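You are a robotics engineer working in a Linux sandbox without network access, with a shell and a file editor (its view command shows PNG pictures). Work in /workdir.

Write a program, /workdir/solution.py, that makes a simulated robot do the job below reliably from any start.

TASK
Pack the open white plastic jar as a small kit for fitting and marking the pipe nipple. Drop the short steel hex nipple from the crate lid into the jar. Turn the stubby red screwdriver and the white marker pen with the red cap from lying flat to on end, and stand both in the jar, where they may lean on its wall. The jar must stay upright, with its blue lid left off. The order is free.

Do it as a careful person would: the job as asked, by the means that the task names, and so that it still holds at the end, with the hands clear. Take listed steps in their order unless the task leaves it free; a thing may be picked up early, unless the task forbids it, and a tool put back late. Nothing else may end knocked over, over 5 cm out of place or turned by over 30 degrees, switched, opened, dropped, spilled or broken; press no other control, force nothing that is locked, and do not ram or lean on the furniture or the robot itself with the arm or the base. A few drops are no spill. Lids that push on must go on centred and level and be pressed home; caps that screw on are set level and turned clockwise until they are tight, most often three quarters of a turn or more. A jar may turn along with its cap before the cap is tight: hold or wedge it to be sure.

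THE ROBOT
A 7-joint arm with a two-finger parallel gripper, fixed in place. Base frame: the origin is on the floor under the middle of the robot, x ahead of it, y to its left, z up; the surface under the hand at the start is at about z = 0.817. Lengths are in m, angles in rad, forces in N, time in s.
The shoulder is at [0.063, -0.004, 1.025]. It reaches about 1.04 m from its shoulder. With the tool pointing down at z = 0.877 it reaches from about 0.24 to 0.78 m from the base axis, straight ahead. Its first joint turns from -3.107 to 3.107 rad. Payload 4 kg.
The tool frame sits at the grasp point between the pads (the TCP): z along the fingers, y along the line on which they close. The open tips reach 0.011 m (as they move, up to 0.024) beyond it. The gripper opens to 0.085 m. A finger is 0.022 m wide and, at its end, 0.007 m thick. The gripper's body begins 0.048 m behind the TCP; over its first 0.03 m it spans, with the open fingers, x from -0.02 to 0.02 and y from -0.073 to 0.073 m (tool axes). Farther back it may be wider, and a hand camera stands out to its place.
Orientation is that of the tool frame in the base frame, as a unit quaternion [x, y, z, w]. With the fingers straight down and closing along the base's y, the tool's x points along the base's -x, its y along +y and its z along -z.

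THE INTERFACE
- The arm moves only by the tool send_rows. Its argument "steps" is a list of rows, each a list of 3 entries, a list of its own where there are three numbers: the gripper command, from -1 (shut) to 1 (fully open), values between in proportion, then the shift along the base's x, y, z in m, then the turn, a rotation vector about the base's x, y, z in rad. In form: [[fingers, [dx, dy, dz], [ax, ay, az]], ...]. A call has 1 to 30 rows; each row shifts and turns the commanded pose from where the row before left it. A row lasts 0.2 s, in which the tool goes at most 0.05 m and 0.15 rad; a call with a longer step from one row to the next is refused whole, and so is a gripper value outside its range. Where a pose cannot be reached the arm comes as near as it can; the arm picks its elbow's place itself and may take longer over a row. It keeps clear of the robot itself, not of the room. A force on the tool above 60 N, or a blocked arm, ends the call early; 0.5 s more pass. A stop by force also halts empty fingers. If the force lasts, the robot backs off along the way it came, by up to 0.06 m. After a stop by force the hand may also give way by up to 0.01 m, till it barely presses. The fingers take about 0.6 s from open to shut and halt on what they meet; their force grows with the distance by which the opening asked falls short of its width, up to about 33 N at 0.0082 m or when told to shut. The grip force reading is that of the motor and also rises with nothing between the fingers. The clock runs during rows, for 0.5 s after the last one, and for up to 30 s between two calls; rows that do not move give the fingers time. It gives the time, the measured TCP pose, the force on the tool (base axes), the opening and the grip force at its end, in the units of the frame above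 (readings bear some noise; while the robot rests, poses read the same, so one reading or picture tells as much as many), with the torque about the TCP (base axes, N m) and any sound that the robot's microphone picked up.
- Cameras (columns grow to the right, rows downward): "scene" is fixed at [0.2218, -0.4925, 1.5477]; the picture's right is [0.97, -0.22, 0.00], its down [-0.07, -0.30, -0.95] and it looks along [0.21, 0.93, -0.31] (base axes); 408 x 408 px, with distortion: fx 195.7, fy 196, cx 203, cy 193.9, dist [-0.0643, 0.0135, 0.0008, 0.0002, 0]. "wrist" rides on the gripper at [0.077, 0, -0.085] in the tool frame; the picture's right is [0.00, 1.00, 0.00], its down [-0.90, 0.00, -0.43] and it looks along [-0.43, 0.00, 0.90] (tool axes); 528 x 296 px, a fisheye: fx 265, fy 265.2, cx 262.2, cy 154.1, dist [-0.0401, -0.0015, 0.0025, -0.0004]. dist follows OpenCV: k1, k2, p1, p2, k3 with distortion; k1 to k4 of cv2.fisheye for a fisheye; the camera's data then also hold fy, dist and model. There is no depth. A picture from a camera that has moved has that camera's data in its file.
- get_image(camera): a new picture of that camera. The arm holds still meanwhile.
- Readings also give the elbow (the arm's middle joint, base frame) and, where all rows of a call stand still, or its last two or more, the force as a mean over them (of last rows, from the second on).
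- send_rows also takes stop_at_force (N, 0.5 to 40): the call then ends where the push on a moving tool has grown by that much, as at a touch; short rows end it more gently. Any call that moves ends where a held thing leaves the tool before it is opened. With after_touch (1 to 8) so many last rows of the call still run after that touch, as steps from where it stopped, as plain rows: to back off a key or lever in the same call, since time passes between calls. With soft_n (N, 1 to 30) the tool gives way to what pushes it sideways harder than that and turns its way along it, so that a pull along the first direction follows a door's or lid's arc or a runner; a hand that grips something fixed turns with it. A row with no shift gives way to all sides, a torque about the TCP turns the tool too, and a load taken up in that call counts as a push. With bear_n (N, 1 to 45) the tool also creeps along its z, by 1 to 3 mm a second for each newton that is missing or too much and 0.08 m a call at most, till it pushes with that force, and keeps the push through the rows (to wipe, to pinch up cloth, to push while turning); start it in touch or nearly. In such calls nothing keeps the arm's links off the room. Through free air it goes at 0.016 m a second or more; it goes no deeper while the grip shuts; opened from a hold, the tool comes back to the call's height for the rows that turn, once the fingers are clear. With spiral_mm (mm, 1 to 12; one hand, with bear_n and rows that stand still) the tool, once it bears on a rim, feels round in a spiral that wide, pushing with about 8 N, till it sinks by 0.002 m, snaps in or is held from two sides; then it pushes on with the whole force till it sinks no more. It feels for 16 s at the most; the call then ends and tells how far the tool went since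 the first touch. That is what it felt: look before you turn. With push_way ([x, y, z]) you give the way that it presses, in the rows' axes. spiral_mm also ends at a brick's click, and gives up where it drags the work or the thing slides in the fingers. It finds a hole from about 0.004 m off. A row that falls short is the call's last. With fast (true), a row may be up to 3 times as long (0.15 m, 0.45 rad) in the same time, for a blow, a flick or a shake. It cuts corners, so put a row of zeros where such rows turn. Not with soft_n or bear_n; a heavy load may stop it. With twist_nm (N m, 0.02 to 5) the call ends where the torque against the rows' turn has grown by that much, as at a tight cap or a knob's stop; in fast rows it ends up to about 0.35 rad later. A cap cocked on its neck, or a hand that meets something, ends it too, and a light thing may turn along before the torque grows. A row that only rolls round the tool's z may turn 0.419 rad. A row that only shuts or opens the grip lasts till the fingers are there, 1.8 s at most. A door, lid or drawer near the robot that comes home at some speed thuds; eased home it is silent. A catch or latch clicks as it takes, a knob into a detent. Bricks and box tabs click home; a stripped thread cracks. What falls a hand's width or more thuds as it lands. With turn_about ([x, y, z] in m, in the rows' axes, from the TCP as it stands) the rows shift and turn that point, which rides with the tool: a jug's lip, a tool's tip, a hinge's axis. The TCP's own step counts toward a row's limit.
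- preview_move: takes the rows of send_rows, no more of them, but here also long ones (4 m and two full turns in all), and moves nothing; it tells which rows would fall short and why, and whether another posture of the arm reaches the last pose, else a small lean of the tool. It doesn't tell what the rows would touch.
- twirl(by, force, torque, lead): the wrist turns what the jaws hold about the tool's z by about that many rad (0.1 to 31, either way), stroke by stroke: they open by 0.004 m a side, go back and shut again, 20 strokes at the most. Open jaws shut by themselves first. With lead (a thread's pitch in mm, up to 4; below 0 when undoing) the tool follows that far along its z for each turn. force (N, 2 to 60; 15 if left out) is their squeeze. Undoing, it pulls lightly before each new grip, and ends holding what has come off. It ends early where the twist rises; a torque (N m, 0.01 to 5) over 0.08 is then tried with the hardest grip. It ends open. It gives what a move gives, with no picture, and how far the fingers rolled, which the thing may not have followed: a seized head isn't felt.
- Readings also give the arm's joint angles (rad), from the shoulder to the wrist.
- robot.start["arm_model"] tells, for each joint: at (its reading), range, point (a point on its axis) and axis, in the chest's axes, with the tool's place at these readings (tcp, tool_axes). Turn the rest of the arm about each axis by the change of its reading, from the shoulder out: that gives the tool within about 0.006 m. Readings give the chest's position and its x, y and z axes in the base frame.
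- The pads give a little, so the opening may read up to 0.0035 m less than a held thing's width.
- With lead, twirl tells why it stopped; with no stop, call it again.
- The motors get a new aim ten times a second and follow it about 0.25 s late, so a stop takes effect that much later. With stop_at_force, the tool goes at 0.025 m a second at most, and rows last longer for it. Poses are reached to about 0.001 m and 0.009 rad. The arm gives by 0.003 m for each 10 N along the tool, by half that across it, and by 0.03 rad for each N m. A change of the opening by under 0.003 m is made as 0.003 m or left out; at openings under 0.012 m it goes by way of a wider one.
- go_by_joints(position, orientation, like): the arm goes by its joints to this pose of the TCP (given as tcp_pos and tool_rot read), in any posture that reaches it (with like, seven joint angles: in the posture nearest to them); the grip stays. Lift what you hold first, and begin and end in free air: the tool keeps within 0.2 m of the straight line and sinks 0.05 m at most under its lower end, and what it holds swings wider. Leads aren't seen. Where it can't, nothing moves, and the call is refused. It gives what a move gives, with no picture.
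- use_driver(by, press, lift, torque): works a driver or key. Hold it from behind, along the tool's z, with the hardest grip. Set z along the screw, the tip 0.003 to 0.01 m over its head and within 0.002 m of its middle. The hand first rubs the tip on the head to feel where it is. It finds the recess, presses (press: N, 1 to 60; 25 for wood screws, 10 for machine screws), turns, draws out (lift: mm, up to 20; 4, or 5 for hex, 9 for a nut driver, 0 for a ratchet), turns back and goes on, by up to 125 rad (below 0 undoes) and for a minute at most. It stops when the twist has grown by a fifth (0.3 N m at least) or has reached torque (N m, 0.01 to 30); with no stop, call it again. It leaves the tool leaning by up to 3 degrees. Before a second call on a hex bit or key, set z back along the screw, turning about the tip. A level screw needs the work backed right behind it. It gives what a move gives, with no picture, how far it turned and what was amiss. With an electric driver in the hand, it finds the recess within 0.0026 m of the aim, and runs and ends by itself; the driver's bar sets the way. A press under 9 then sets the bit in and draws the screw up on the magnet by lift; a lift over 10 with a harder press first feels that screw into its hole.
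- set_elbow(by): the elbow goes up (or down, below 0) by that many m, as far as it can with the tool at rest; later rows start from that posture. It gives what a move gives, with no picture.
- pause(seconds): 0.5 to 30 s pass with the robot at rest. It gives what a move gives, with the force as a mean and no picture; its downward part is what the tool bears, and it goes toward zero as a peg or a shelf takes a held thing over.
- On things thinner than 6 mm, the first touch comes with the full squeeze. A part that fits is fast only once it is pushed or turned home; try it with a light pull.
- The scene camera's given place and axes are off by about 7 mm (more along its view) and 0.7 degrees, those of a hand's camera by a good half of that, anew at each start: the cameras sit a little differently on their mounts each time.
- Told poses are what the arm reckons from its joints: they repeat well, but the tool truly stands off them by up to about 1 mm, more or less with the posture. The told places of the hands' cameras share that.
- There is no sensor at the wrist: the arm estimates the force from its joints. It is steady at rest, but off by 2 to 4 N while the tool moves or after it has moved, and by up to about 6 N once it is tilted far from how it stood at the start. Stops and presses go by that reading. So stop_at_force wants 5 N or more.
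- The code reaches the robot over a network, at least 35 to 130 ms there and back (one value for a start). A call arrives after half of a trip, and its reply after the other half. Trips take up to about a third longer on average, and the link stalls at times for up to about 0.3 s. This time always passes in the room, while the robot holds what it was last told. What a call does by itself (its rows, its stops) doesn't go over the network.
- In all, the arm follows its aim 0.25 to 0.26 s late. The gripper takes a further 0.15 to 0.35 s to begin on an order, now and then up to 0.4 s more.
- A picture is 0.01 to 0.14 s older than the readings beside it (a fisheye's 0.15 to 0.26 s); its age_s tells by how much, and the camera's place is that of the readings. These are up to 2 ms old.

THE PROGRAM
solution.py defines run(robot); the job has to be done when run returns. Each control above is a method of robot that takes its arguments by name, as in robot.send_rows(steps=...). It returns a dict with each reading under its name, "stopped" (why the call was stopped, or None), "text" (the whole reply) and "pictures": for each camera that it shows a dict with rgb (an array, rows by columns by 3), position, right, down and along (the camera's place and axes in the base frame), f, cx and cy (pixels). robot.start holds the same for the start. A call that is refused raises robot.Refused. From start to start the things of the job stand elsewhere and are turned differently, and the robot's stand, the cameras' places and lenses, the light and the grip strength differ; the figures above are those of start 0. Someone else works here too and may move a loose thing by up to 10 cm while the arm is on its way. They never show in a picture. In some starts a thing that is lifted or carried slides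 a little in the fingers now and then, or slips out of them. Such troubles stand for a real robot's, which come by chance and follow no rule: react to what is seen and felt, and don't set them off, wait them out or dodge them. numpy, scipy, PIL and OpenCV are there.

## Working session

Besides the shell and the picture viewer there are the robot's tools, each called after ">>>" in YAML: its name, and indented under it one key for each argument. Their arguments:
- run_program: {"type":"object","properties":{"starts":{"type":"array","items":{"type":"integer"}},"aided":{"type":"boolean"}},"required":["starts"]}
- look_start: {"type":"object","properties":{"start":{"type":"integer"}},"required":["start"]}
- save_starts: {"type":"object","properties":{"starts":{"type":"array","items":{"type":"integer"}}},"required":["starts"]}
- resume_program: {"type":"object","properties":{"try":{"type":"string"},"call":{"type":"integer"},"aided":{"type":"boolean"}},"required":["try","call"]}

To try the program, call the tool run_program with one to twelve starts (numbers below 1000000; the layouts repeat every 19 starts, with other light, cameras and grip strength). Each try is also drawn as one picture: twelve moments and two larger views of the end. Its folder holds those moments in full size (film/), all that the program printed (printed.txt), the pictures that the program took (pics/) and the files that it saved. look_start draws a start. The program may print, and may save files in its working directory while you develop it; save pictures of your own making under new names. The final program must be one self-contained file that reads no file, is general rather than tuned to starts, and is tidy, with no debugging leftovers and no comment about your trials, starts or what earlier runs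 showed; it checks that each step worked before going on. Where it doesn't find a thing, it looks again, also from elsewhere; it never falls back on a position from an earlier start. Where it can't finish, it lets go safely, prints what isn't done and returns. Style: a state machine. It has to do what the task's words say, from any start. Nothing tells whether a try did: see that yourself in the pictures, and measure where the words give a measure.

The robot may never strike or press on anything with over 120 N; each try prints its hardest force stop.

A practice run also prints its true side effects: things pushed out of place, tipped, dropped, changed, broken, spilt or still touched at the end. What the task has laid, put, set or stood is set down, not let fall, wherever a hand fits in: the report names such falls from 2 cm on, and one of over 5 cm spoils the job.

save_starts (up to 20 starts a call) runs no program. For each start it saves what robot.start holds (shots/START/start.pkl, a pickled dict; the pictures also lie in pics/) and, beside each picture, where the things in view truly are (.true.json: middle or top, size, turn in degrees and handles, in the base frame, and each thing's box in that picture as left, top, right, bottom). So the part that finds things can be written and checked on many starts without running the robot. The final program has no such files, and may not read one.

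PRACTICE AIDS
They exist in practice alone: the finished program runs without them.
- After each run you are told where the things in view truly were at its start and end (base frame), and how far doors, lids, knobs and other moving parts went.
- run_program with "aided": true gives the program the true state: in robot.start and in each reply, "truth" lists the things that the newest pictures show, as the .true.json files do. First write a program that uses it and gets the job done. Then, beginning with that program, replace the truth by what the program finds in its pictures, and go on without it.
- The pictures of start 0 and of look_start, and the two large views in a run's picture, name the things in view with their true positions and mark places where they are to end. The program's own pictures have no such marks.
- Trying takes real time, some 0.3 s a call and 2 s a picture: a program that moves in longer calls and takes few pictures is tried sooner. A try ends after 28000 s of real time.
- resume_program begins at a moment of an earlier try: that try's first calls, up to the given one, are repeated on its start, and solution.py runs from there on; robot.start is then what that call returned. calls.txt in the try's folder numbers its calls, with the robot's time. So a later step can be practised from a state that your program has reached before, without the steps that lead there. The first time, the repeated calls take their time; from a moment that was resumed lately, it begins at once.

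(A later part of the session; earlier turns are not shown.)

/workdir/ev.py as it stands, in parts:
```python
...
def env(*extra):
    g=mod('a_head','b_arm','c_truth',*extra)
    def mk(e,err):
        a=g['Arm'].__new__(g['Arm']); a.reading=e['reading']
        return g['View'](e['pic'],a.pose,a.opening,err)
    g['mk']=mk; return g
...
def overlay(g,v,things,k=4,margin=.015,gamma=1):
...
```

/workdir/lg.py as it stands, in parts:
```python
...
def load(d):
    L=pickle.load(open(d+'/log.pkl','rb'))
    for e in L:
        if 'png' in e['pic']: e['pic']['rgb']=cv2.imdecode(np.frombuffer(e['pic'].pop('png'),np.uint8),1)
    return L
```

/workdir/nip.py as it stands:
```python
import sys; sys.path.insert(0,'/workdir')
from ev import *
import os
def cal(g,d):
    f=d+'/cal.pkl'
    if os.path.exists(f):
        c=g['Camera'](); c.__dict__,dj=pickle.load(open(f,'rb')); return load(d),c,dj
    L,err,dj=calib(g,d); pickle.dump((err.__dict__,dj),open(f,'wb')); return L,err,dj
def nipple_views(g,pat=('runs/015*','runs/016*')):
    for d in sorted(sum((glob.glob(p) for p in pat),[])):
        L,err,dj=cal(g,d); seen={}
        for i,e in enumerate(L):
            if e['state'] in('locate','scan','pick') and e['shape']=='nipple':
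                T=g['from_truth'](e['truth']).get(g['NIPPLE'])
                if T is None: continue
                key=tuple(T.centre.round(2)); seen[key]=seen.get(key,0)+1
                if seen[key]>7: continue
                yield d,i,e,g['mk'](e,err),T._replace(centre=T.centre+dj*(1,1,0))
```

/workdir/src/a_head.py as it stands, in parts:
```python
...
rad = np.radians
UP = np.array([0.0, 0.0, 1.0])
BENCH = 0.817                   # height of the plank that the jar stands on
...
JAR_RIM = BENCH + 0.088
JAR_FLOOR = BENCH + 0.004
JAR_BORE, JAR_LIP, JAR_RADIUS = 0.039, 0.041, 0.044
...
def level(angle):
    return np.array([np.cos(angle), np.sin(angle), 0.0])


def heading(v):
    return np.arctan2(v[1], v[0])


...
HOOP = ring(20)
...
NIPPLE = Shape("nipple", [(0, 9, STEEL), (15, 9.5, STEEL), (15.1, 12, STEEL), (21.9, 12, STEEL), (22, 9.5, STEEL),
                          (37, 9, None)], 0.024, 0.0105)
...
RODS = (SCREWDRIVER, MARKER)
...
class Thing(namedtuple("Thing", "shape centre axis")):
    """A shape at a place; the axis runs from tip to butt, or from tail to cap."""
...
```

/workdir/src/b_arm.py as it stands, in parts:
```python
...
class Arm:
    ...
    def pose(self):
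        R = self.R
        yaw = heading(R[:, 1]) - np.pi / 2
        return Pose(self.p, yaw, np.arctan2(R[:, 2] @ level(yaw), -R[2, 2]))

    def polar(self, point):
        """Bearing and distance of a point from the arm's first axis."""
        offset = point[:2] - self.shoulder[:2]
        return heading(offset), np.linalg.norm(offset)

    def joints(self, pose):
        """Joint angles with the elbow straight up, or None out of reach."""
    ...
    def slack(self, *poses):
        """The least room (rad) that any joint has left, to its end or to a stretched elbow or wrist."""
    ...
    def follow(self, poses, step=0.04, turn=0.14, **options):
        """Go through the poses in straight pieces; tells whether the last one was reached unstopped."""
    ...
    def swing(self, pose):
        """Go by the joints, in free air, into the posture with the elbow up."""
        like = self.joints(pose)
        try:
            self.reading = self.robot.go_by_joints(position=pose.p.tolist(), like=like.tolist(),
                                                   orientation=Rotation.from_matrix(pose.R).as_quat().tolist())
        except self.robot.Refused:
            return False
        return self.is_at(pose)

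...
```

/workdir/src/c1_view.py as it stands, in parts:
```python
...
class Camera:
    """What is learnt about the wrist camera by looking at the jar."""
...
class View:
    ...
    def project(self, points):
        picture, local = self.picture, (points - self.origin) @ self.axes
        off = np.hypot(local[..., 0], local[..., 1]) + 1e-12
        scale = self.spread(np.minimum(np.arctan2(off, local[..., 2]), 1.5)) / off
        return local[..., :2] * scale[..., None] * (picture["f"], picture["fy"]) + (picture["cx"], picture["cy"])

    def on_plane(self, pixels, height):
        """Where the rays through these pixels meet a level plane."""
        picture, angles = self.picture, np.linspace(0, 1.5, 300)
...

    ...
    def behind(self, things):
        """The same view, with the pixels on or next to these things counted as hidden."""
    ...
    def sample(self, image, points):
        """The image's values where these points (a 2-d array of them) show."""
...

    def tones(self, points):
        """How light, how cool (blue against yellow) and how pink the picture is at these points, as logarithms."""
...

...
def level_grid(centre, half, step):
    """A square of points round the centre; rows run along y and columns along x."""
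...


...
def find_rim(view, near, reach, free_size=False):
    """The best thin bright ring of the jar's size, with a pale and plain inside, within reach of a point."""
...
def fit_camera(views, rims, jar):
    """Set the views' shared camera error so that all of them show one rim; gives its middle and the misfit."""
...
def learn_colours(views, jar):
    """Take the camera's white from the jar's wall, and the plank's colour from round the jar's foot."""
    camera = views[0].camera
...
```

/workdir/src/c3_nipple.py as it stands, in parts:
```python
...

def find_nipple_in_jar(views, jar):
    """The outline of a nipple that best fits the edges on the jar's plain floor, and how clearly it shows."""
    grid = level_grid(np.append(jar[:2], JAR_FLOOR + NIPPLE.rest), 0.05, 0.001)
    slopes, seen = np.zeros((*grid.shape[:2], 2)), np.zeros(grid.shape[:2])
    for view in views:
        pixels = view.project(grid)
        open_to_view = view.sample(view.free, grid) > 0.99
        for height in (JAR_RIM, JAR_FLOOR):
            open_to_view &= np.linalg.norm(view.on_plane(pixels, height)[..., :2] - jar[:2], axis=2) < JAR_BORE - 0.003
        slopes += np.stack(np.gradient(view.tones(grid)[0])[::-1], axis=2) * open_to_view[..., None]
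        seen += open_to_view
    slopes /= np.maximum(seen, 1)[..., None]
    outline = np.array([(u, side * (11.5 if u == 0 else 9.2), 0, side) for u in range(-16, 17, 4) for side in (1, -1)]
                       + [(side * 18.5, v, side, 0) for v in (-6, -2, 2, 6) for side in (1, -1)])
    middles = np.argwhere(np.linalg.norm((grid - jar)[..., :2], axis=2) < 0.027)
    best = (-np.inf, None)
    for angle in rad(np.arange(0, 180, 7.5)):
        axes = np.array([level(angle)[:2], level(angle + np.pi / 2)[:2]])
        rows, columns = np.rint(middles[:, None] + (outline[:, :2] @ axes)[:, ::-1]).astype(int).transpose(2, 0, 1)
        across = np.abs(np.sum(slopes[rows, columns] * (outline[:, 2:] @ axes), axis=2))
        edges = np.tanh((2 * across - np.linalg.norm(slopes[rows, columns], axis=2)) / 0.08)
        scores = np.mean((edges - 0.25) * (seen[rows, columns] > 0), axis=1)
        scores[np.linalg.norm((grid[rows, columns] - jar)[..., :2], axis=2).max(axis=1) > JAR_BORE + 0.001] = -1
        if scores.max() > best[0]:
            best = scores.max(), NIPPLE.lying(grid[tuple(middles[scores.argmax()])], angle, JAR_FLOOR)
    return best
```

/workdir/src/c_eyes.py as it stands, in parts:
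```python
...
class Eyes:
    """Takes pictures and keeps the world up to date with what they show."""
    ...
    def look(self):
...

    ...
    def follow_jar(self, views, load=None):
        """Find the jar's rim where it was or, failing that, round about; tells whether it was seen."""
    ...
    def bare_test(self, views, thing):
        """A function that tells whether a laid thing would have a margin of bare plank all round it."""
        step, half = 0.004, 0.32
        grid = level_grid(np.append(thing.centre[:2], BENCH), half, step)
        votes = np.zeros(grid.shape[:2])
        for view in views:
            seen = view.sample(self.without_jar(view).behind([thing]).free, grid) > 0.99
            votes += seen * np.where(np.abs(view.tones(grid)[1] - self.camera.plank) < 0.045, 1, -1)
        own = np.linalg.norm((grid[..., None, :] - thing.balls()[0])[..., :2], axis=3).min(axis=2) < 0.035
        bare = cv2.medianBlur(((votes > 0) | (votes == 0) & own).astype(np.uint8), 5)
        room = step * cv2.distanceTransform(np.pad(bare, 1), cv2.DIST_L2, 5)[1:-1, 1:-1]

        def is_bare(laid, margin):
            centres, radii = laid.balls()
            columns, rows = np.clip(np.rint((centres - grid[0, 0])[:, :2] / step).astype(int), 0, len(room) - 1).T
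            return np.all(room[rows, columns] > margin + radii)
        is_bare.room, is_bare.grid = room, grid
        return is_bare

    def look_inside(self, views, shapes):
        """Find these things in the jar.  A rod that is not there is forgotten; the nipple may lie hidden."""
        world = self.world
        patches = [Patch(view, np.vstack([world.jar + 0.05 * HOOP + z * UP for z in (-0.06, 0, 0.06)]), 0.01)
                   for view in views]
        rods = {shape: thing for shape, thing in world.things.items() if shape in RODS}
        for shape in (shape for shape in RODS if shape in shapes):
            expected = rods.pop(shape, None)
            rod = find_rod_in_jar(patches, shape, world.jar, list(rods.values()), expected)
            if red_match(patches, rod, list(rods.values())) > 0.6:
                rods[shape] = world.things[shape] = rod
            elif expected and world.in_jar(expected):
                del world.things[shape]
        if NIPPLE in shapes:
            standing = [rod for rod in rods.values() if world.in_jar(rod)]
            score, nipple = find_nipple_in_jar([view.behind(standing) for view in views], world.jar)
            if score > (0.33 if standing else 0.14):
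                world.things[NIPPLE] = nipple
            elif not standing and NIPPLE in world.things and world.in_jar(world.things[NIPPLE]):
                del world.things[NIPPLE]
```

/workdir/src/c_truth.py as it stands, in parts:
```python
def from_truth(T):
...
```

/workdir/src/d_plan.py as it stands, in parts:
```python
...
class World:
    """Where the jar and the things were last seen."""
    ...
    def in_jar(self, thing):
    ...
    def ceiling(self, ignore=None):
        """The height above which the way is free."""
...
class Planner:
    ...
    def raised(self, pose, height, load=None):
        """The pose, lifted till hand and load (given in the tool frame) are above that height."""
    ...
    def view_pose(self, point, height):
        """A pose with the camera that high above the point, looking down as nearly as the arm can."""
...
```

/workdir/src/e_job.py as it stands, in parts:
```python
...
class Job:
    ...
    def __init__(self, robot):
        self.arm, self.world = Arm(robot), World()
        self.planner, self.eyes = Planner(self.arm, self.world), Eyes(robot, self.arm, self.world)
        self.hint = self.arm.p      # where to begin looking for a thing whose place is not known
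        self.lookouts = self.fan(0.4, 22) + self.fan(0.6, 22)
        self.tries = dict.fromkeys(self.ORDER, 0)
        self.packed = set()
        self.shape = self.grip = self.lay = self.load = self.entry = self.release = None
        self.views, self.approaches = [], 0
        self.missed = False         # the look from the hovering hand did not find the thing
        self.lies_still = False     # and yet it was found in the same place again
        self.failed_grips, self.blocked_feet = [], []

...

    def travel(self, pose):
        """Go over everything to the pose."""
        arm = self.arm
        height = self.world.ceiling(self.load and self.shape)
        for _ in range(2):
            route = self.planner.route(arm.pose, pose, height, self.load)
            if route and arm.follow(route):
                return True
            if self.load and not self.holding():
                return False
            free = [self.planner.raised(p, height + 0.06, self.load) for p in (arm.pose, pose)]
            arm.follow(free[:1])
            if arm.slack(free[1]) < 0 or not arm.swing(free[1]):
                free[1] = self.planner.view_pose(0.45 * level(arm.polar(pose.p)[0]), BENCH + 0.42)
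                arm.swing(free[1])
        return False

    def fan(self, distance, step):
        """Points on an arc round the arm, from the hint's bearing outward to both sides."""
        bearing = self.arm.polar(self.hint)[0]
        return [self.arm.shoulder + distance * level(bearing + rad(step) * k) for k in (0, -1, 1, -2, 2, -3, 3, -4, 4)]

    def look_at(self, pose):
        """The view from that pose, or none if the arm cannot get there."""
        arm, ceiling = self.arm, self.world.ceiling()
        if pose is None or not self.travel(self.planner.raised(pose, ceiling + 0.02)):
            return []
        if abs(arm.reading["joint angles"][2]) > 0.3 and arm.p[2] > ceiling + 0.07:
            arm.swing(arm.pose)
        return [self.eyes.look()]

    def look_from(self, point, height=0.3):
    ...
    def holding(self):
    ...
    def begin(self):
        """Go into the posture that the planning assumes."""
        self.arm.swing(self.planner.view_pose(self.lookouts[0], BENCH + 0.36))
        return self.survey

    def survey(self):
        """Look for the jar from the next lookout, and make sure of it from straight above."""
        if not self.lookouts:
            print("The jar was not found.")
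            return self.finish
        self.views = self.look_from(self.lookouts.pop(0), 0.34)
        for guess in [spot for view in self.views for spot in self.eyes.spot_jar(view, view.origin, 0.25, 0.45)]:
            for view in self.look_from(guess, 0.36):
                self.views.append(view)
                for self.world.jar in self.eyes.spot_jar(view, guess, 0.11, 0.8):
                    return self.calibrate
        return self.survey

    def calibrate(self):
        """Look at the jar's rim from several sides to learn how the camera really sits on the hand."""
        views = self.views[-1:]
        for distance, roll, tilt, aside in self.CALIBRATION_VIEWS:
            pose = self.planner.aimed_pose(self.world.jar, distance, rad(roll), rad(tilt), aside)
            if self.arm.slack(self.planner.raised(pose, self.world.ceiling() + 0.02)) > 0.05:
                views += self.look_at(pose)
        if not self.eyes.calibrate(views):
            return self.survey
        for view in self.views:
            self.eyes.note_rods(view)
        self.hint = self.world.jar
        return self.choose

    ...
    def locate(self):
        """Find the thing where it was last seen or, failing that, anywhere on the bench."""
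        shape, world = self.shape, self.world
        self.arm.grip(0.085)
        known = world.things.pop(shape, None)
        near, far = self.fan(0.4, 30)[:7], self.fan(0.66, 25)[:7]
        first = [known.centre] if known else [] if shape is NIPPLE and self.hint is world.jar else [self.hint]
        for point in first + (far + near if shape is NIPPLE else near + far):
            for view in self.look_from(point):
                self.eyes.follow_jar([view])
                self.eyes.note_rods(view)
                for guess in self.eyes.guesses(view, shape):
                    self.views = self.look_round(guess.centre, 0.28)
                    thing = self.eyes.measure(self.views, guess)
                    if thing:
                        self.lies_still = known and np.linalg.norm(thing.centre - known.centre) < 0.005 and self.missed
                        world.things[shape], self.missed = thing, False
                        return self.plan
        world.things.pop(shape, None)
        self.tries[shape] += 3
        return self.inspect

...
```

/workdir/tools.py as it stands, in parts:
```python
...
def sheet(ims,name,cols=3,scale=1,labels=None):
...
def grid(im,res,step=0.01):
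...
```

View /workdir/tmp/s.png

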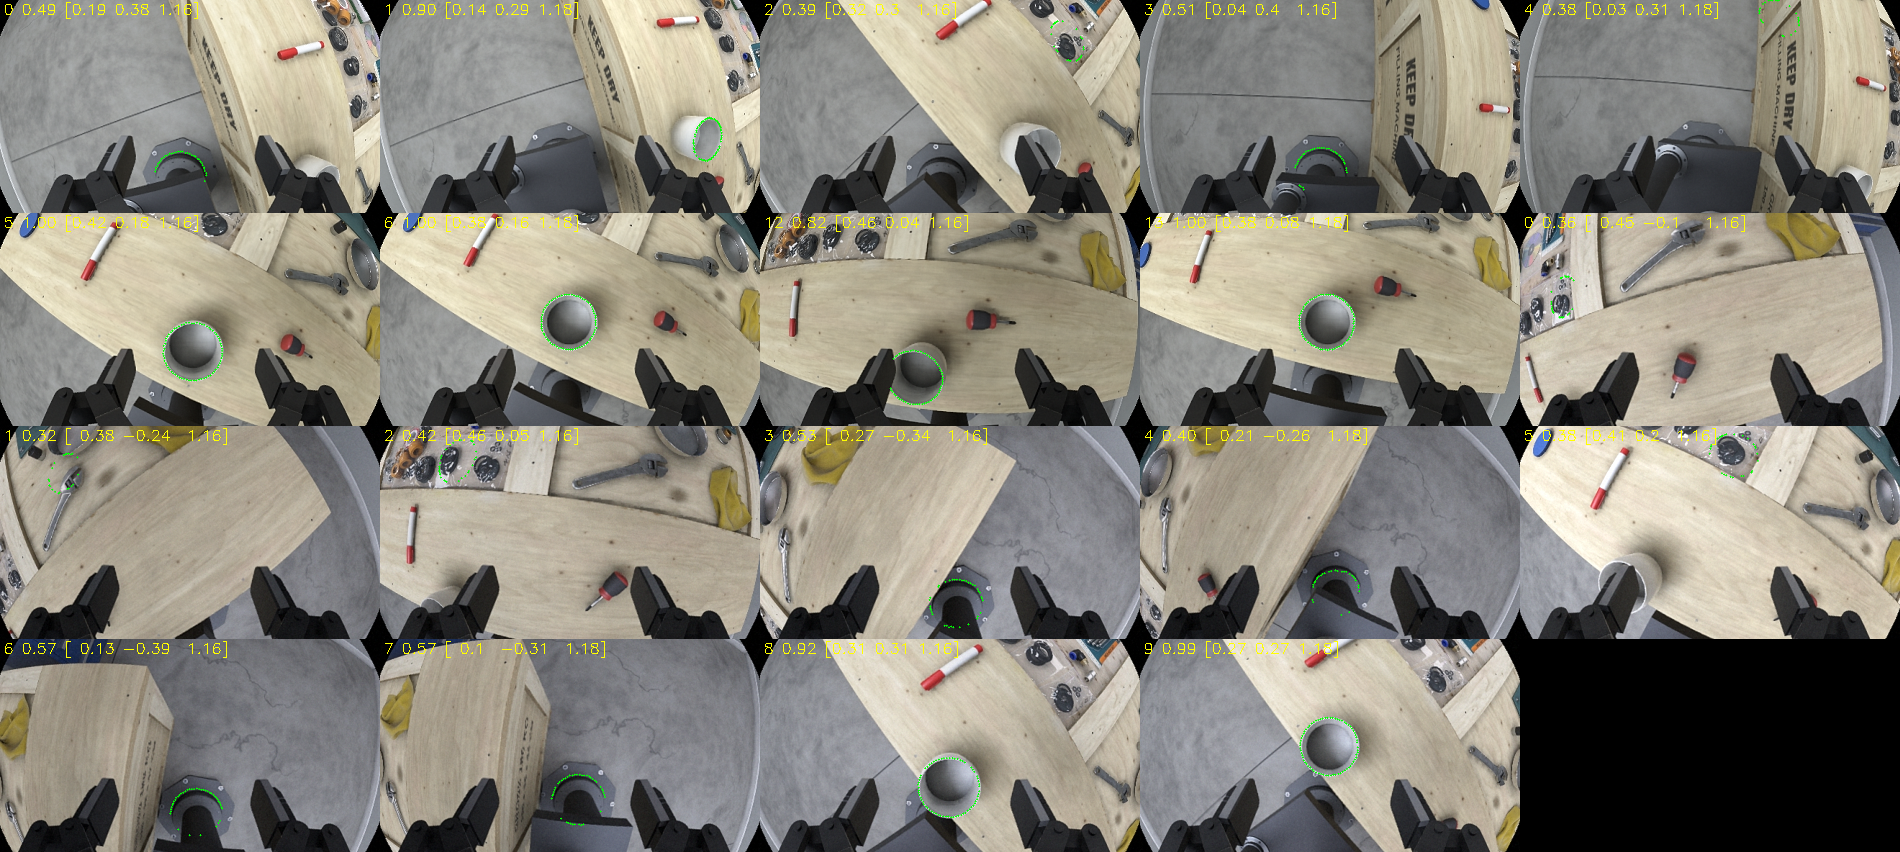

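```bash
cd /workdir && python3 - <<'E'
p='/workdir/src/c3_nipple.py'; s=open(p).read()
a=s.index("    outline = np.array([(u, side")
s=s[:a]+'''    flat = np.array([(u, side * (11.5 if u == 0 else 9.2), 0, side) for u in range(-16, 17, 4) for side in (1, -1)]
                    + [(side * 18.5, v, side, 0) for v in (-6, -2, 2, 6) for side in (1, -1)])
    outlines = [(flat, level(angle)) for angle in rad(np.arange(0, 180, 7.5))]      # points (mm) and their normals
    outlines.append((np.hstack([11.3 * HOOP[:, :2], HOOP[:, :2]]), UP))
    middles = np.argwhere(np.linalg.norm((grid - jar)[..., :2], axis=2) < 0.029)
    best = (-np.inf, None)
    for outline, axis in outlines:
        axes = np.array([level(heading(axis))[:2], level(heading(axis) + np.pi / 2)[:2]])
        rows, columns = np.rint(middles[:, None] + (outline[:, :2] @ axes)[:, ::-1]).astype(int).transpose(2, 0, 1)
        across = np.abs(np.sum(slopes[rows, columns] * (outline[:, 2:] @ axes), axis=2))
        edges = np.tanh((2 * across - np.linalg.norm(slopes[rows, columns], axis=2)) / 0.08)
        scores = np.mean((edges - 0.25) * (seen[rows, columns] > 0), axis=1)
        scores[np.linalg.norm((grid[rows, columns] - jar)[..., :2], axis=2).max(axis=1) > JAR_BORE + 0.001] = -1
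        if scores.max() > best[0]:
            centre = grid[tuple(middles[scores.argmax()])] + axis[2] * (NIPPLE.half - NIPPLE.rest) * UP
            best = scores.max(), Thing(NIPPLE, centre, axis)
    return best
'''
open(p,'w').write(s)
E
cat > tmp/u5.py <<'E'
from nip import *
g=env('c1_view','c2_rod','c3_nipple','c_eyes','d_plan'); globals().update({k:v for k,v in g.items() if k[0]!='_'})
ims=[];lab=[]
for d in sorted(glob.glob('runs/01[78]*')):
    L=load(d); print(d,'drift',[(e['state'][:4],round(e['reading']['joint angles'][2],1)) for e in L if abs(e['reading']['joint angles'][2])>.3])
    if '16' in d[-2:]: continue
    L,c,dj=cal(g,d); w=World(); ey=Eyes(None,None,w)
    I=[i for i,e in enumerate(L) if e['state']=='inspect']
    for k in range(0,len(I),3):
        ii=I[k:k+3]; V=[mk(L[i],c) for i in ii]; T={}
        for i in ii: T.update(from_truth(L[i]['truth']))
        w.jar=T['jar']+dj; ey.follow_jar(V)
        st=[T[s]._replace(centre=T[s].centre+dj) for s in RODS if s in T and w.in_jar(T[s]) and abs(T[s].axis[2])>.5]
        if L[ii[0]]['shape']=='marker' and len(st)==2: continue
        s,n=find_nipple_in_jar([v.behind(st) for v in V],w.jar)
        print('   ',len(st),'%.2f'%s,n.axis.round(1),NIPPLE in T and ((n.centre-dj-T[NIPPLE].centre)*1e3).round(0))
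        if k==0 and d[-2:] in('20','21'): ims+=[overlay(g,v,[n],300,.03,.6) for v in V]
sheet(ims,'tmp/s.png',6)
E
python3 tmp/u5.py
```

```text
runs/017_start10 drift [('cali', 0.4), ('cali', 0.3), ('pick', 0.8), ('pick', 0.7), ('pick', 1.0), ('pick', 0.9), ('carr', 0.6), ('carr', 0.5), ('stan', 0.4), ('insp', 0.3), ('insp', 0.3), ('insp', 0.4), ('loca', 0.5), ('loca', 0.4), ('loca', 0.4), ('loca', 0.5), ('pick', 0.6), ('pick', 0.6), ('loca', 0.4), ('loca', 0.4), ('loca', 0.5), ('loca', 0.4)]
    0 0.41 [0.9 0.4 0. ] [ 0. -0.  0.]
    1 0.30 [0. 0. 1.] [-4. -2.  8.]
    1 0.30 [0.9 0.4 0. ] [ 2. -1.  0.]
runs/017_start12 drift [('cali', 1.5), ('cali', -0.4), ('pick', -0.5), ('pick', -0.5), ('carr', -0.6), ('carr', -0.6), ('drop', -0.6), ('loca', 0.4), ('pick', -0.6), ('pick', -0.6), ('carr', -0.9), ('carr', -1.2), ('stan', -1.0), ('carr', 0.3), ('carr', 0.4), ('stan', 0.4)]
    0 0.48 [-0.9  0.4  0. ] [1. 0. 0.]
    1 0.40 [0. 0. 1.] [ 9. -5.  8.]
runs/017_start14 drift [('cali', 0.6), ('pick', 1.0), ('pick', 1.0), ('carr', 0.8), ('carr', 0.8), ('stan', 0.7), ('pick', 0.7), ('pick', 0.7), ('carr', 0.6), ('carr', 0.6), ('stan', 0.5), ('insp', 0.4)]
    0 0.38 [-1.   0.3  0. ] [-2.  1.  0.]
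    1 0.48 [-1.   0.3  0. ] [-1.  2.  0.]
runs/017_start15 drift [('cali', 0.5), ('pick', -0.4), ('pick', -0.3), ('carr', -0.4), ('carr', -0.4), ('drop', -0.4), ('pick', 0.5), ('pick', 0.5), ('carr', 0.4), ('carr', 0.4), ('stan', 0.4)]
    0 0.44 [0. 0. 1.] [-8.  5.  8.]
    0 0.45 [-0.8  0.6  0. ] [-0.  1.  0.]
    1 0.32 [-0.8  0.6  0. ] [-1.  0.  0.]
runs/018_start16 drift [('cali', 1.4), ('cali', 1.5), ('cali', -0.8), ('cali', -0.6), ('pick', 0.9), ('pick', 0.9), ('carr', 1.1), ('carr', 1.1), ('stan', 1.0), ('insp', 0.5), ('insp', 0.3), ('insp', 0.6)]
runs/018_start17 drift [('cali', 1.2), ('cali', -1.2), ('cali', -0.6), ('pick', -0.5), ('pick', -0.5), ('carr', -0.5), ('carr', -0.5), ('drop', -0.5), ('loca', 0.4), ('loca', 0.4), ('loca', 0.3), ('loca', 0.5), ('carr', -0.5), ('carr', -0.3), ('stan', -0.3), ('pick', 0.5), ('pick', 0.5), ('pick', 0.5), ('pick', 0.5), ('carr', 0.5), ('carr', 0.9), ('stan', 0.8), ('insp', 0.4)]
    0 0.53 [-0.9  0.5  0. ] [-0. -1.  0.]
    1 0.46 [-0.9  0.5  0. ] [ 0. -1.  0.]
    1 0.48 [-0.9  0.4  0. ] [-1. -3.  0.]
runs/018_start18 drift [('cali', 1.2), ('cali', -0.4), ('cali', -0.3), ('pick', -0.4), ('pick', -0.4), ('carr', -0.5), ('carr', -0.5), ('drop', -0.5), ('pick', 0.4), ('pick', 0.4), ('pick', 0.6), ('pick', 0.4), ('carr', -0.3), ('stan', -0.3), ('pick', 0.5), ('pick', 0.5), ('carr', 0.4), ('carr', 0.6), ('stan', 0.6), ('insp', 0.3)]
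    0 0.39 [1. 0. 0.] [-1. -0.  0.]
    1 0.38 [-1.   0.1  0. ] [ 1. -0.  0.]
runs/018_start20 drift [('cali', 0.6), ('cali', 0.3), ('cali', 0.4), ('carr', -0.4), ('stan', -0.4), ('insp', -0.6), ('insp', -0.5), ('insp', -0.5), ('pick', 0.8), ('pick', 0.8), ('carr', 0.7), ('carr', 0.6), ('stan', 0.6), ('insp', 0.3), ('insp', 0.4), ('insp', 0.5)]
    0 0.60 [0. 0. 1.] [-0.  0.  0.]
    1 0.49 [0. 0. 1.] [-0. -1.  0.]
runs/018_start21 drift [('cali', 1.0), ('pick', -0.9), ('pick', -0.9), ('carr', -0.8), ('carr', -0.8), ('stan', -0.7), ('pick', 0.8), ('pick', 0.8), ('carr', 0.8), ('carr', 0.7), ('stan', 0.7), ('insp', 0.5), ('insp', 0.4), ('insp', 0.5)]
    0 0.54 [0. 0. 1.] [-0.  1.  0.]
    1 0.54 [0. 0. 1.] [1. 1. 0.]
runs/018_start22 drift [('cali', 0.4), ('cali', 0.5), ('cali', 0.5), ('pick', -0.4), ('pick', -0.4), ('carr', -0.5), ('carr', -0.5), ('drop', -0.5), ('insp', -0.3), ('pick', 1.8), ('pick', 2.0), ('carr', 2.2), ('pick', 0.8), ('pick', 0.7), ('pick', 0.4), ('pick', 0.5), ('carr', 0.4), ('carr', 0.4), ('stan', 0.4)]
    0 0.38 [-0.9  0.4  0. ] [1. 1. 0.]
    1 0.33 [0. 0. 1.] [-5.  3.  8.]
    1 0.28 [-0.9  0.5  0. ] [0. 1. 0.]
runs/018_start23 drift [('cali', 1.3), ('pick', -0.5), ('pick', -0.5), ('carr', -0.5), ('carr', -0.5), ('drop', -0.5), ('loca', 0.4), ('carr', -0.7), ('carr', -0.9), ('stan', -0.7), ('insp', -1.9), ('insp', -2.3), ('pick', 0.5), ('pick', 0.5), ('carr', 0.5), ('carr', 0.5), ('stan', 0.5), ('insp', 0.3)]
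    0 0.52 [-0.9  0.4  0. ] [-0.  0.  0.]
    1 0.25 [0. 0. 1.] [10. -0.  8.]
runs/018_start24 drift [('cali', 1.1), ('cali', -0.8), ('cali', -0.6), ('pick', -0.4), ('pick', -0.4), ('carr', -0.5), ('carr', -0.5), ('drop', -0.5), ('loca', 0.3), ('pick', 0.3), ('pick', 0.3), ('pick', 0.5), ('pick', 0.5), ('carr', 0.5), ('carr', 0.6), ('stan', 0.6), ('insp', 0.3)]
    0 0.32 [0. 0. 1.] [-7.  4.  8.]
    0 0.25 [0. 0. 1.] [-7.  5.  8.]
    1 0.34 [0. 0. 1.] [-7.  3.  8.]
```

View /workdir/tmp/s.png

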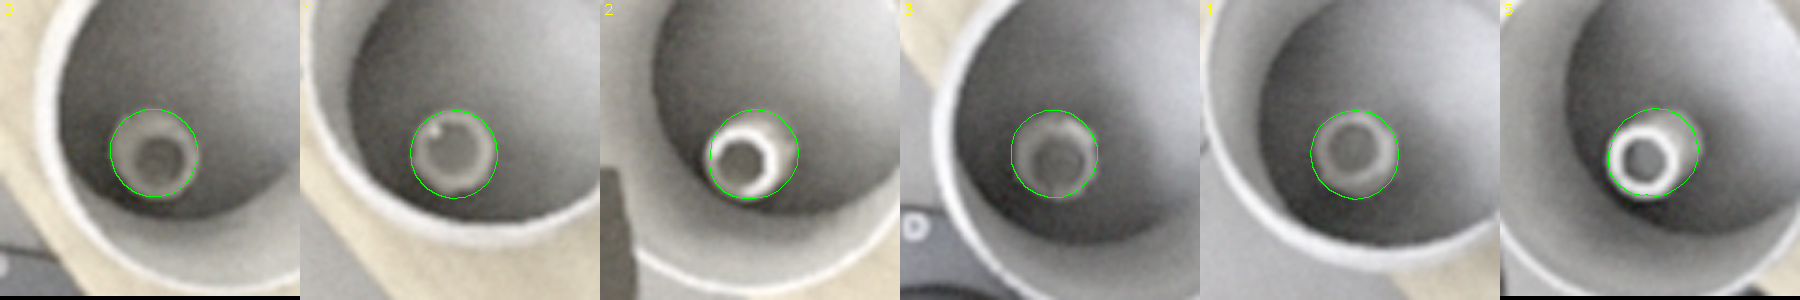

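```bash
cd /workdir && python3 - <<'E'
p='/workdir/src/c3_nipple.py'; s=open(p).read()
a=s.index("def find_nipple_in_jar")
s=s[:a]+'''def find_nipple_in_jar(views, jar):
    """How clearly a nipple's outline fits the edges on the jar's plain floor, and its pose: lying or on end."""
    grid = level_grid(np.append(jar[:2], JAR_FLOOR + NIPPLE.rest), 0.055, 0.001)
    slopes, seen = [], []
    for view in views:
        pixels = view.project(grid)
        inside = [np.linalg.norm(view.on_plane(pixels, height)[..., :2] - jar[:2], axis=2) < JAR_BORE - 0.003
                  for height in (JAR_RIM, JAR_FLOOR)]
        seen.append((view.sample(view.free, grid) > 0.99) & inside[0] & inside[1])
        slopes.append(np.stack(np.gradient(view.tones(grid)[0])[::-1], axis=2))
    slopes, shares = np.array(slopes), seen / np.maximum(np.sum(seen, axis=0), 1)
    flat = np.array([(u, side * (11.5 if u == 0 else 9.2), 0, side) for u in range(-16, 17, 4) for side in (1, -1)]
                    + [(side * 18.5, v, side, 0) for v in (-6, -2, 2, 6) for side in (1, -1)])
    outlines = [(flat, level(angle), 1.0) for angle in rad(np.arange(0, 180, 7.5))]     # points (mm) with their normals
    outlines.append((np.hstack([11.3 * HOOP[:, :2], HOOP[:, :2]]), UP, 0.6))
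    middles = np.argwhere(np.linalg.norm((grid - jar)[..., :2], axis=2) < 0.029)
    finds = []
    for outline, axis, weight in outlines:
        axes = np.array([level(heading(axis))[:2], level(heading(axis) + np.pi / 2)[:2]])
        rows, columns = np.rint(middles[:, None] + (outline[:, :2] @ axes)[:, ::-1]).astype(int).transpose(2, 0, 1)
        slope = slopes[:, rows, columns]
        edges = np.tanh((2 * np.abs(np.sum(slope * (outline[:, 2:] @ axes), axis=3)) - np.linalg.norm(slope, axis=3)) / 0.08)
        scores = weight * np.sum((edges - 0.25) * shares[:, rows, columns], axis=0).mean(axis=1)
        scores[np.linalg.norm((grid[rows, columns] - jar)[..., :2], axis=2).max(axis=1) > JAR_BORE + 0.001] = -1
        centre = grid[tuple(middles[scores.argmax()])] + axis[2] * (NIPPLE.half - NIPPLE.rest) * UP
        finds.append((scores.max(), Thing(NIPPLE, centre, axis)))
    return max(finds, key=lambda find: find[0])
'''
open(p,'w').write(s)
E
cat > tmp/u5.py <<'E'
from nip import *
g=env('c1_view','c2_rod','c3_nipple','c_eyes','d_plan'); globals().update({k:v for k,v in g.items() if k[0]!='_'})
for d in sorted(glob.glob('runs/01[78]*')):
    if '16' in d[-2:]: continue
    L,c,dj=cal(g,d); w=World(); ey=Eyes(None,None,w); out=''
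    i=[i for i,e in enumerate(L) if e['state']=='calibrate'][0]; V=[mk(L[k],c) for k in (i-1,i+2)]; w.jar=from_truth(L[i]['truth'])['jar']+dj
    out+='empty %.2f %.2f |'%(find_nipple_in_jar(V,w.jar)[0],find_nipple_in_jar(V[:1],w.jar)[0])
    I=[i for i,e in enumerate(L) if e['state']=='inspect']
    for k in range(0,len(I),3):
        ii=I[k:k+3]; V=[mk(L[i],c) for i in ii]; T={}
        for i in ii: T.update(from_truth(L[i]['truth']))
        w.jar=T['jar']+dj; ey.follow_jar(V)
        st=[T[s]._replace(centre=T[s].centre+dj) for s in RODS if s in T and w.in_jar(T[s]) and abs(T[s].axis[2])>.5]
        if L[ii[0]]['shape']=='marker' and len(st)==2: continue
        s,n=find_nipple_in_jar([v.behind(st) for v in V],w.jar)
        out+=' %d %.2f %s %s |'%(len(st),s,'UP' if n.axis[2] else '',NIPPLE in T and ((n.centre-dj-T[NIPPLE].centre)*1e3).round(0))
    print(d[-7:],out)
E
python3 tmp/u5.py
```

```text
start10 empty -0.01 0.01 | 0 0.35  [ 0. -0.  0.] | 1 0.22  [ 2. -0.  0.] | 1 0.26  [ 2. -1.  0.] |
start12 empty 0.00 0.01 | 0 0.43  [1. 1. 0.] | 1 0.38  [ 1. -0.  0.] |
start14 empty 0.01 0.02 | 0 0.42  [-2.  1.  0.] | 1 0.41  [-2.  2.  0.] |
start15 empty 0.03 0.03 | 0 0.39  [-1.  1.  0.] | 0 0.40  [-0.  1.  0.] | 1 0.32  [-1.  0.  0.] |
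start17 empty -0.01 -0.01 | 0 0.49  [-0. -0.  0.] | 1 0.44  [ 0. -1.  0.] | 1 0.45  [-1. -3.  0.] |
start18 empty 0.02 0.01 | 0 0.37  [-1.  1.  0.] | 1 0.35  [ 1. -0.  0.] |
start20 empty -0.01 -0.00 | 0 0.36 UP [-0.  1.  0.] | 1 0.29 UP [-0. -1.  0.] |
start21 empty 0.05 0.04 | 0 0.38 UP [-0.  0.  0.] | 1 0.35 UP [-1.  0.  0.] |
start22 empty -0.00 0.01 | 0 0.33  [1. 1. 0.] | 1 0.27  [2. 1. 0.] | 1 0.28  [0. 1. 0.] |
start23 empty 0.01 0.00 | 0 0.48  [-1.  1.  0.] | 1 0.22  [2. 1. 0.] |
start24 empty 0.04 0.05 | 0 0.17  [-0.  3.  0.] | 0 0.20  [-0.  2.  0.] | 1 0.23  [ 1. -0.  0.] |
```

```bash
cd /workdir && python3 - <<'E'
p='/workdir/src/c_eyes.py'; s=open(p).read()
s=s.replace("(0.33 if standing else 0.14)","(0.2 if standing else 0.11)")
open(p,'w').write(s)
p='/workdir/src/e_job.py'; s=open(p).read()
s=s.replace("self.lookouts = self.fan(0.4, 22) + self.fan(0.6, 22)","self.lookouts = self.fan(0.35, 32) + self.fan(0.55, 25) + self.fan(0.38, 22)")
s=s.replace("for k in (0, -1, 1, -2, 2, -3, 3, -4, 4)]","for k in (0, -1, 1, -2, 2, -3, 3)]")
s=s.replace("self.fan(0.4, 30)[:7], self.fan(0.66, 25)[:7]","self.fan(0.4, 30), self.fan(0.66, 25)")
s=s.replace("self.planner.view_pose(self.lookouts[0], BENCH + 0.36)","self.planner.view_pose(self.lookouts[0], BENCH + 0.38)")
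s=s.replace("self.look_from(self.lookouts.pop(0), 0.34)","self.look_from(self.lookouts.pop(0), 0.38)")
s=s.replace("view.origin, 0.25, 0.45)]","view.origin, 0.33, 0.6)]").replace("self.look_from(guess, 0.36)","self.look_from(guess, 0.33)")
a=s.index("    def travel(self"); b=s.index("    def fan(self")
s=s[:a]+'''    def travel(self, pose):
        """Go over everything to the pose.  Where the arm's posture stands in the way, change it high up."""
        arm, planner = self.arm, self.planner
        height = self.world.ceiling(self.load and self.shape)
        if abs(arm.reading["joint angles"][2]) > (1.2 if self.load else 0.6):       # the elbow has crept sideways
            arm.follow([planner.raised(arm.pose, height + 0.06, self.load)])
            arm.swing(arm.pose)
        for _ in range(3):
            route = planner.route(arm.pose, pose, height, self.load)
            if route and arm.follow(route):
                return True
            if self.load and not self.holding():
                break
            arm.follow([planner.raised(arm.pose, height + 0.06, self.load)])
            if not arm.swing(planner.raised(pose, height + 0.06, self.load)):
                arm.swing(planner.view_pose(arm.shoulder + 0.45 * level(arm.polar(pose.p)[0]), BENCH + 0.42))
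        return False

'''+s[b:]
s=s.replace('''        arm, ceiling = self.arm, self.world.ceiling()
        if pose is None or not self.travel(self.planner.raised(pose, ceiling + 0.02)):
            return []
        if abs(arm.reading["joint angles"][2]) > 0.3 and arm.p[2] > ceiling + 0.07:
            arm.swing(arm.pose)
        return [self.eyes.look()]
''','''        if pose and self.travel(self.planner.raised(pose, self.world.ceiling() + 0.02)):
            return [self.eyes.look()]
        return []
''')
open(p,'w').write(s)
p='/workdir/src/b_arm.py'; s=open(p).read()
s=s.replace('''        like = self.joints(pose)
        try:
            self.reading = self.robot.go_by_joints(position=pose.p.tolist(), like=like.tolist(),''','''        if pose is None or self.slack(pose) < 0:
            return False
        try:
            self.reading = self.robot.go_by_joints(position=pose.p.tolist(), like=self.joints(pose).tolist(),''')
open(p,'w').write(s)
E
cat > tmp/u6.py <<'E'
from nip import *
g=env('c1_view','c2_rod','c3_nipple','c_eyes','d_plan'); globals().update({k:v for k,v in g.items() if k[0]!='_'})
for d in sorted(glob.glob('runs/01[78]*')):
    L=load(d); I=[i for i,e in enumerate(L) if e['state']=='calibrate'][-5:]; c=Camera(); V=[mk(L[i],c) for i in [I[0]-1]+I]; j=from_truth(L[I[0]]['truth'])['jar']
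    R=[find_rim(v,j,.025,True) for v in V]; jj,m=fit_camera(V,R,j); learn_colours(V,jj)
    sh=[]
    for i,e in enumerate(L):
        if e['state'] in('carry','inspect') and 'jar' in (T:=from_truth(e['truth'])):
            r=find_rim(mk(e,c),T['jar'],.012); sh.append('%s%.2f'%(e['state'][0],r.share if r else 0))
    print(d[-7:],np.round([r.share for r in R],2),'%.2f'%(m*1e3),c.plank.round(3),' '.join(sh))
E
python3 tmp/u6.py
```

```text
start10 [1.   0.99 0.97 0.99 0.92 0.94] 0.40 -0.172 c0.94 c0.56 i0.99 i0.97 i0.97 c0.96 c0.97 i0.94 i0.97 i1.00 c0.94 c0.25 i0.82 i0.86 i1.00
start12 [0.97 0.97 0.97 0.99 0.9  0.96] 0.39 -0.17 c0.97 c0.57 i0.99 i0.97 i0.97 c0.97 c0.94 i0.85 i0.86 i1.00 c0.92 c0.49 i0.88 i0.96 i0.99
start14 [0.99 1.   0.97 1.   0.99 0.92] 0.39 -0.172 c1.00 c0.62 i0.96 i0.99 i0.97 c1.00 c0.96 i0.93 i1.00 i1.00 c1.00 c0.53 i0.90 i0.96 i0.99
start15 [0.99 0.97 0.99 0.97 0.94 0.93] 0.32 -0.162 c0.97 c0.61 i0.99 i0.94 i0.88 i0.93 i0.97 i0.94 c1.00 c0.92 i0.93 i0.97 i0.93 c0.97 c0.47 i0.99 i0.97 i0.96
start16 [1.   0.99 0.97 0.88 0.93 0.99] 0.32 -0.172 c0.86 c0.60 i0.83 i0.97 i0.85 i0.85 i1.00 i0.92 c1.00 c0.94 i0.92 i0.94 i0.92 c0.97 c0.60 i0.82 i0.85 i0.94
start17 [0.94 0.99 0.97 0.94 0.93 0.92] 0.41 -0.18 c0.96 c0.60 i0.82 i0.85 i0.90 c0.99 c0.99 i0.85 i0.86 i0.94 i0.78 i0.83 i0.94 c0.97 c0.50 i0.86 i0.83 i0.94
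start18 [0.99 0.99 0.99 0.93 0.99 0.93] 0.39 -0.172 c0.99 c0.56 i0.92 i0.97 i1.00 c0.96 c0.93 i0.89 i0.93 i0.99 c0.97 c0.31 i0.92 i0.93 i0.93
start20 [0.97 1.   0.99 1.   1.   0.97] 0.37 -0.161 c0.96 c0.56 i0.94 i0.99 i0.89 c0.92 c0.97 i0.93 i1.00 i0.88 c0.96 c0.50 i0.88 i0.89 i0.90
start21 [0.94 0.99 0.96 0.93 0.89 0.97] 0.37 -0.177 c0.74 c0.42 i0.93 i1.00 i0.93 c0.94 c0.94 i0.81 i0.92 i0.96 c1.00 c0.32 i0.88 i0.90 i0.96
start22 [0.97 0.97 0.97 0.94 0.93 0.97] 0.28 -0.173 c0.97 c0.64 i0.96 i0.94 i0.96 c0.99 c0.90 i0.85 i0.94 i0.99 i0.97 i0.93 i1.00 c1.00 c0.35 i0.90 i0.93 i0.97
start23 [0.97 1.   0.99 0.89 0.92 0.97] 0.42 -0.17 c0.97 c0.61 i0.88 i0.93 i0.88 c1.00 c0.96 i0.83 i0.93 i0.96 c0.97 c0.53 i0.78 i0.93 i0.90
start24 [0.97 1.   0.93 0.92 0.89 0.92] 0.34 -0.164 c0.99 c0.57 i0.90 i0.97 i0.97 i0.88 i1.00 i0.97 c0.99 c0.93 i0.92 i0.97 i1.00 c0.97 c0.35 i0.94 i0.97 i0.96
```

```bash
cd /workdir && python3 - <<'E'
p='/workdir/src/e_job.py'; s=open(p).read()
s=s.replace('''        self.hint = self.arm.p      # where to begin looking for a thing whose place is not known
        self.lookouts = self.fan(0.35, 32) + self.fan(0.55, 25) + self.fan(0.38, 22)
''','''        self.lookouts = [point for distance, step in ((0.35, 32), (0.55, 25), (0.38, 22))
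                         for point in self.fan(self.arm.p, distance, step)]
''')
s=s.replace('''    def fan(self, distance, step):
        """Points on an arc round the arm, from the hint's bearing outward to both sides."""
        bearing = self.arm.polar(self.hint)[0]
''','''    def fan(self, point, distance, step):
        """Points on an arc round the arm, from the point's bearing outward to both sides."""
        bearing = self.arm.polar(point)[0]
''')
s=s.replace("        self.hint = self.world.jar\n","")
s=s.replace('''        near, far = self.fan(0.4, 30), self.fan(0.66, 25)
        first = [known.centre] if known else [] if shape is NIPPLE and self.hint is world.jar else [self.hint]
        for point in first + (far''','''        near, far = self.fan(world.jar, 0.4, 30), self.fan(world.jar, 0.66, 25)
        for point in ([known.centre] if known else self.fell_at) + (far''')
s=s.replace("self.hint = self.arm.p\n","self.fell_at = [self.arm.p]\n")
s=s.replace("self.failed_grips, self.blocked_feet = [], []","self.failed_grips, self.blocked_feet, self.fell_at = [], [], []")
open(p,'w').write(s)
E
cat > tmp/u7.py <<'E'
from nip import *
g=env('c1_view','c2_rod','c3_nipple','c_eyes','d_plan'); globals().update({k:v for k,v in g.items() if k[0]!='_'})
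ims=[]
for d in sorted(glob.glob('runs/01[78]*'))[::2]+['runs/015_start6']:
    if '16' in d[-2:]: continue
    L,c,dj=cal(g,d); w=World(); ey=Eyes(None,None,w); ey.camera=c
    for sh in RODS:
        I=[i for i,e in enumerate(L) if e['state']=='pick' and e['shape']==sh.name][0]; V=[mk(L[i],c) for i in range(I-3,I)]; T=from_truth(L[I-1]['truth'])
        w.jar=from_truth([e for e in L if e['state']=='inspect'][0]['truth'])['jar']
        f=ey.bare_test(V,T[sh]); im=V[1].sample(V[1].rgb,f.grid).astype(np.uint8); im=cv2.resize(im,None,fx=2,fy=2); r=cv2.resize(f.room,None,fx=2,fy=2)
        for th,col in ((.002,(255,0,0)),(.05,(0,160,0))):
            m=(r>th).astype(np.uint8); im[cv2.morphologyEx(m,cv2.MORPH_GRADIENT,np.ones((2,2)))>0]=col
        ims.append(im)
sheet(ims,'tmp/s.png',6)
E
python3 tmp/u7.py
```

```text
(no output)
```

View /workdir/tmp/s.png

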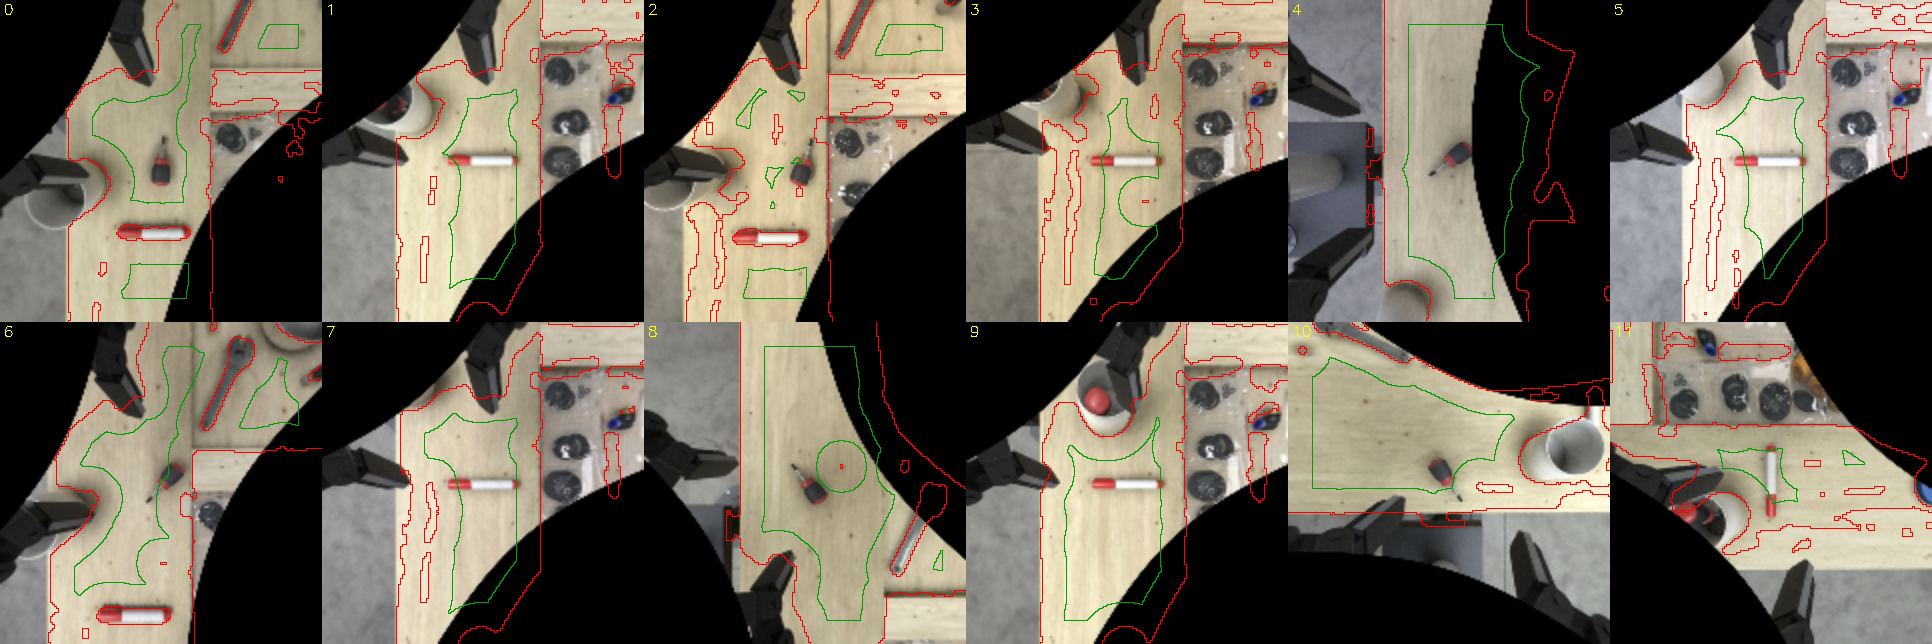

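```bash
cd /workdir && python3 - <<'E'
p='/workdir/src/c_eyes.py'; s=open(p).read()
s=s.replace('''            votes += seen * np.where(np.abs(view.tones(grid)[1] - self.camera.plank) < 0.045, 1, -1)
''','''            light, cool, pink = view.tones(grid)
            glare = 0.05 * np.clip((light - np.log(200)) / 0.15, 0, 1)
            votes += seen * np.where((np.abs(cool - self.camera.plank) < 0.065 + glare) & (pink < 0.11), 1, -0.9)
''')
open(p,'w').write(s)
E
python3 tmp/u7.py
```

```text
(no output)
```

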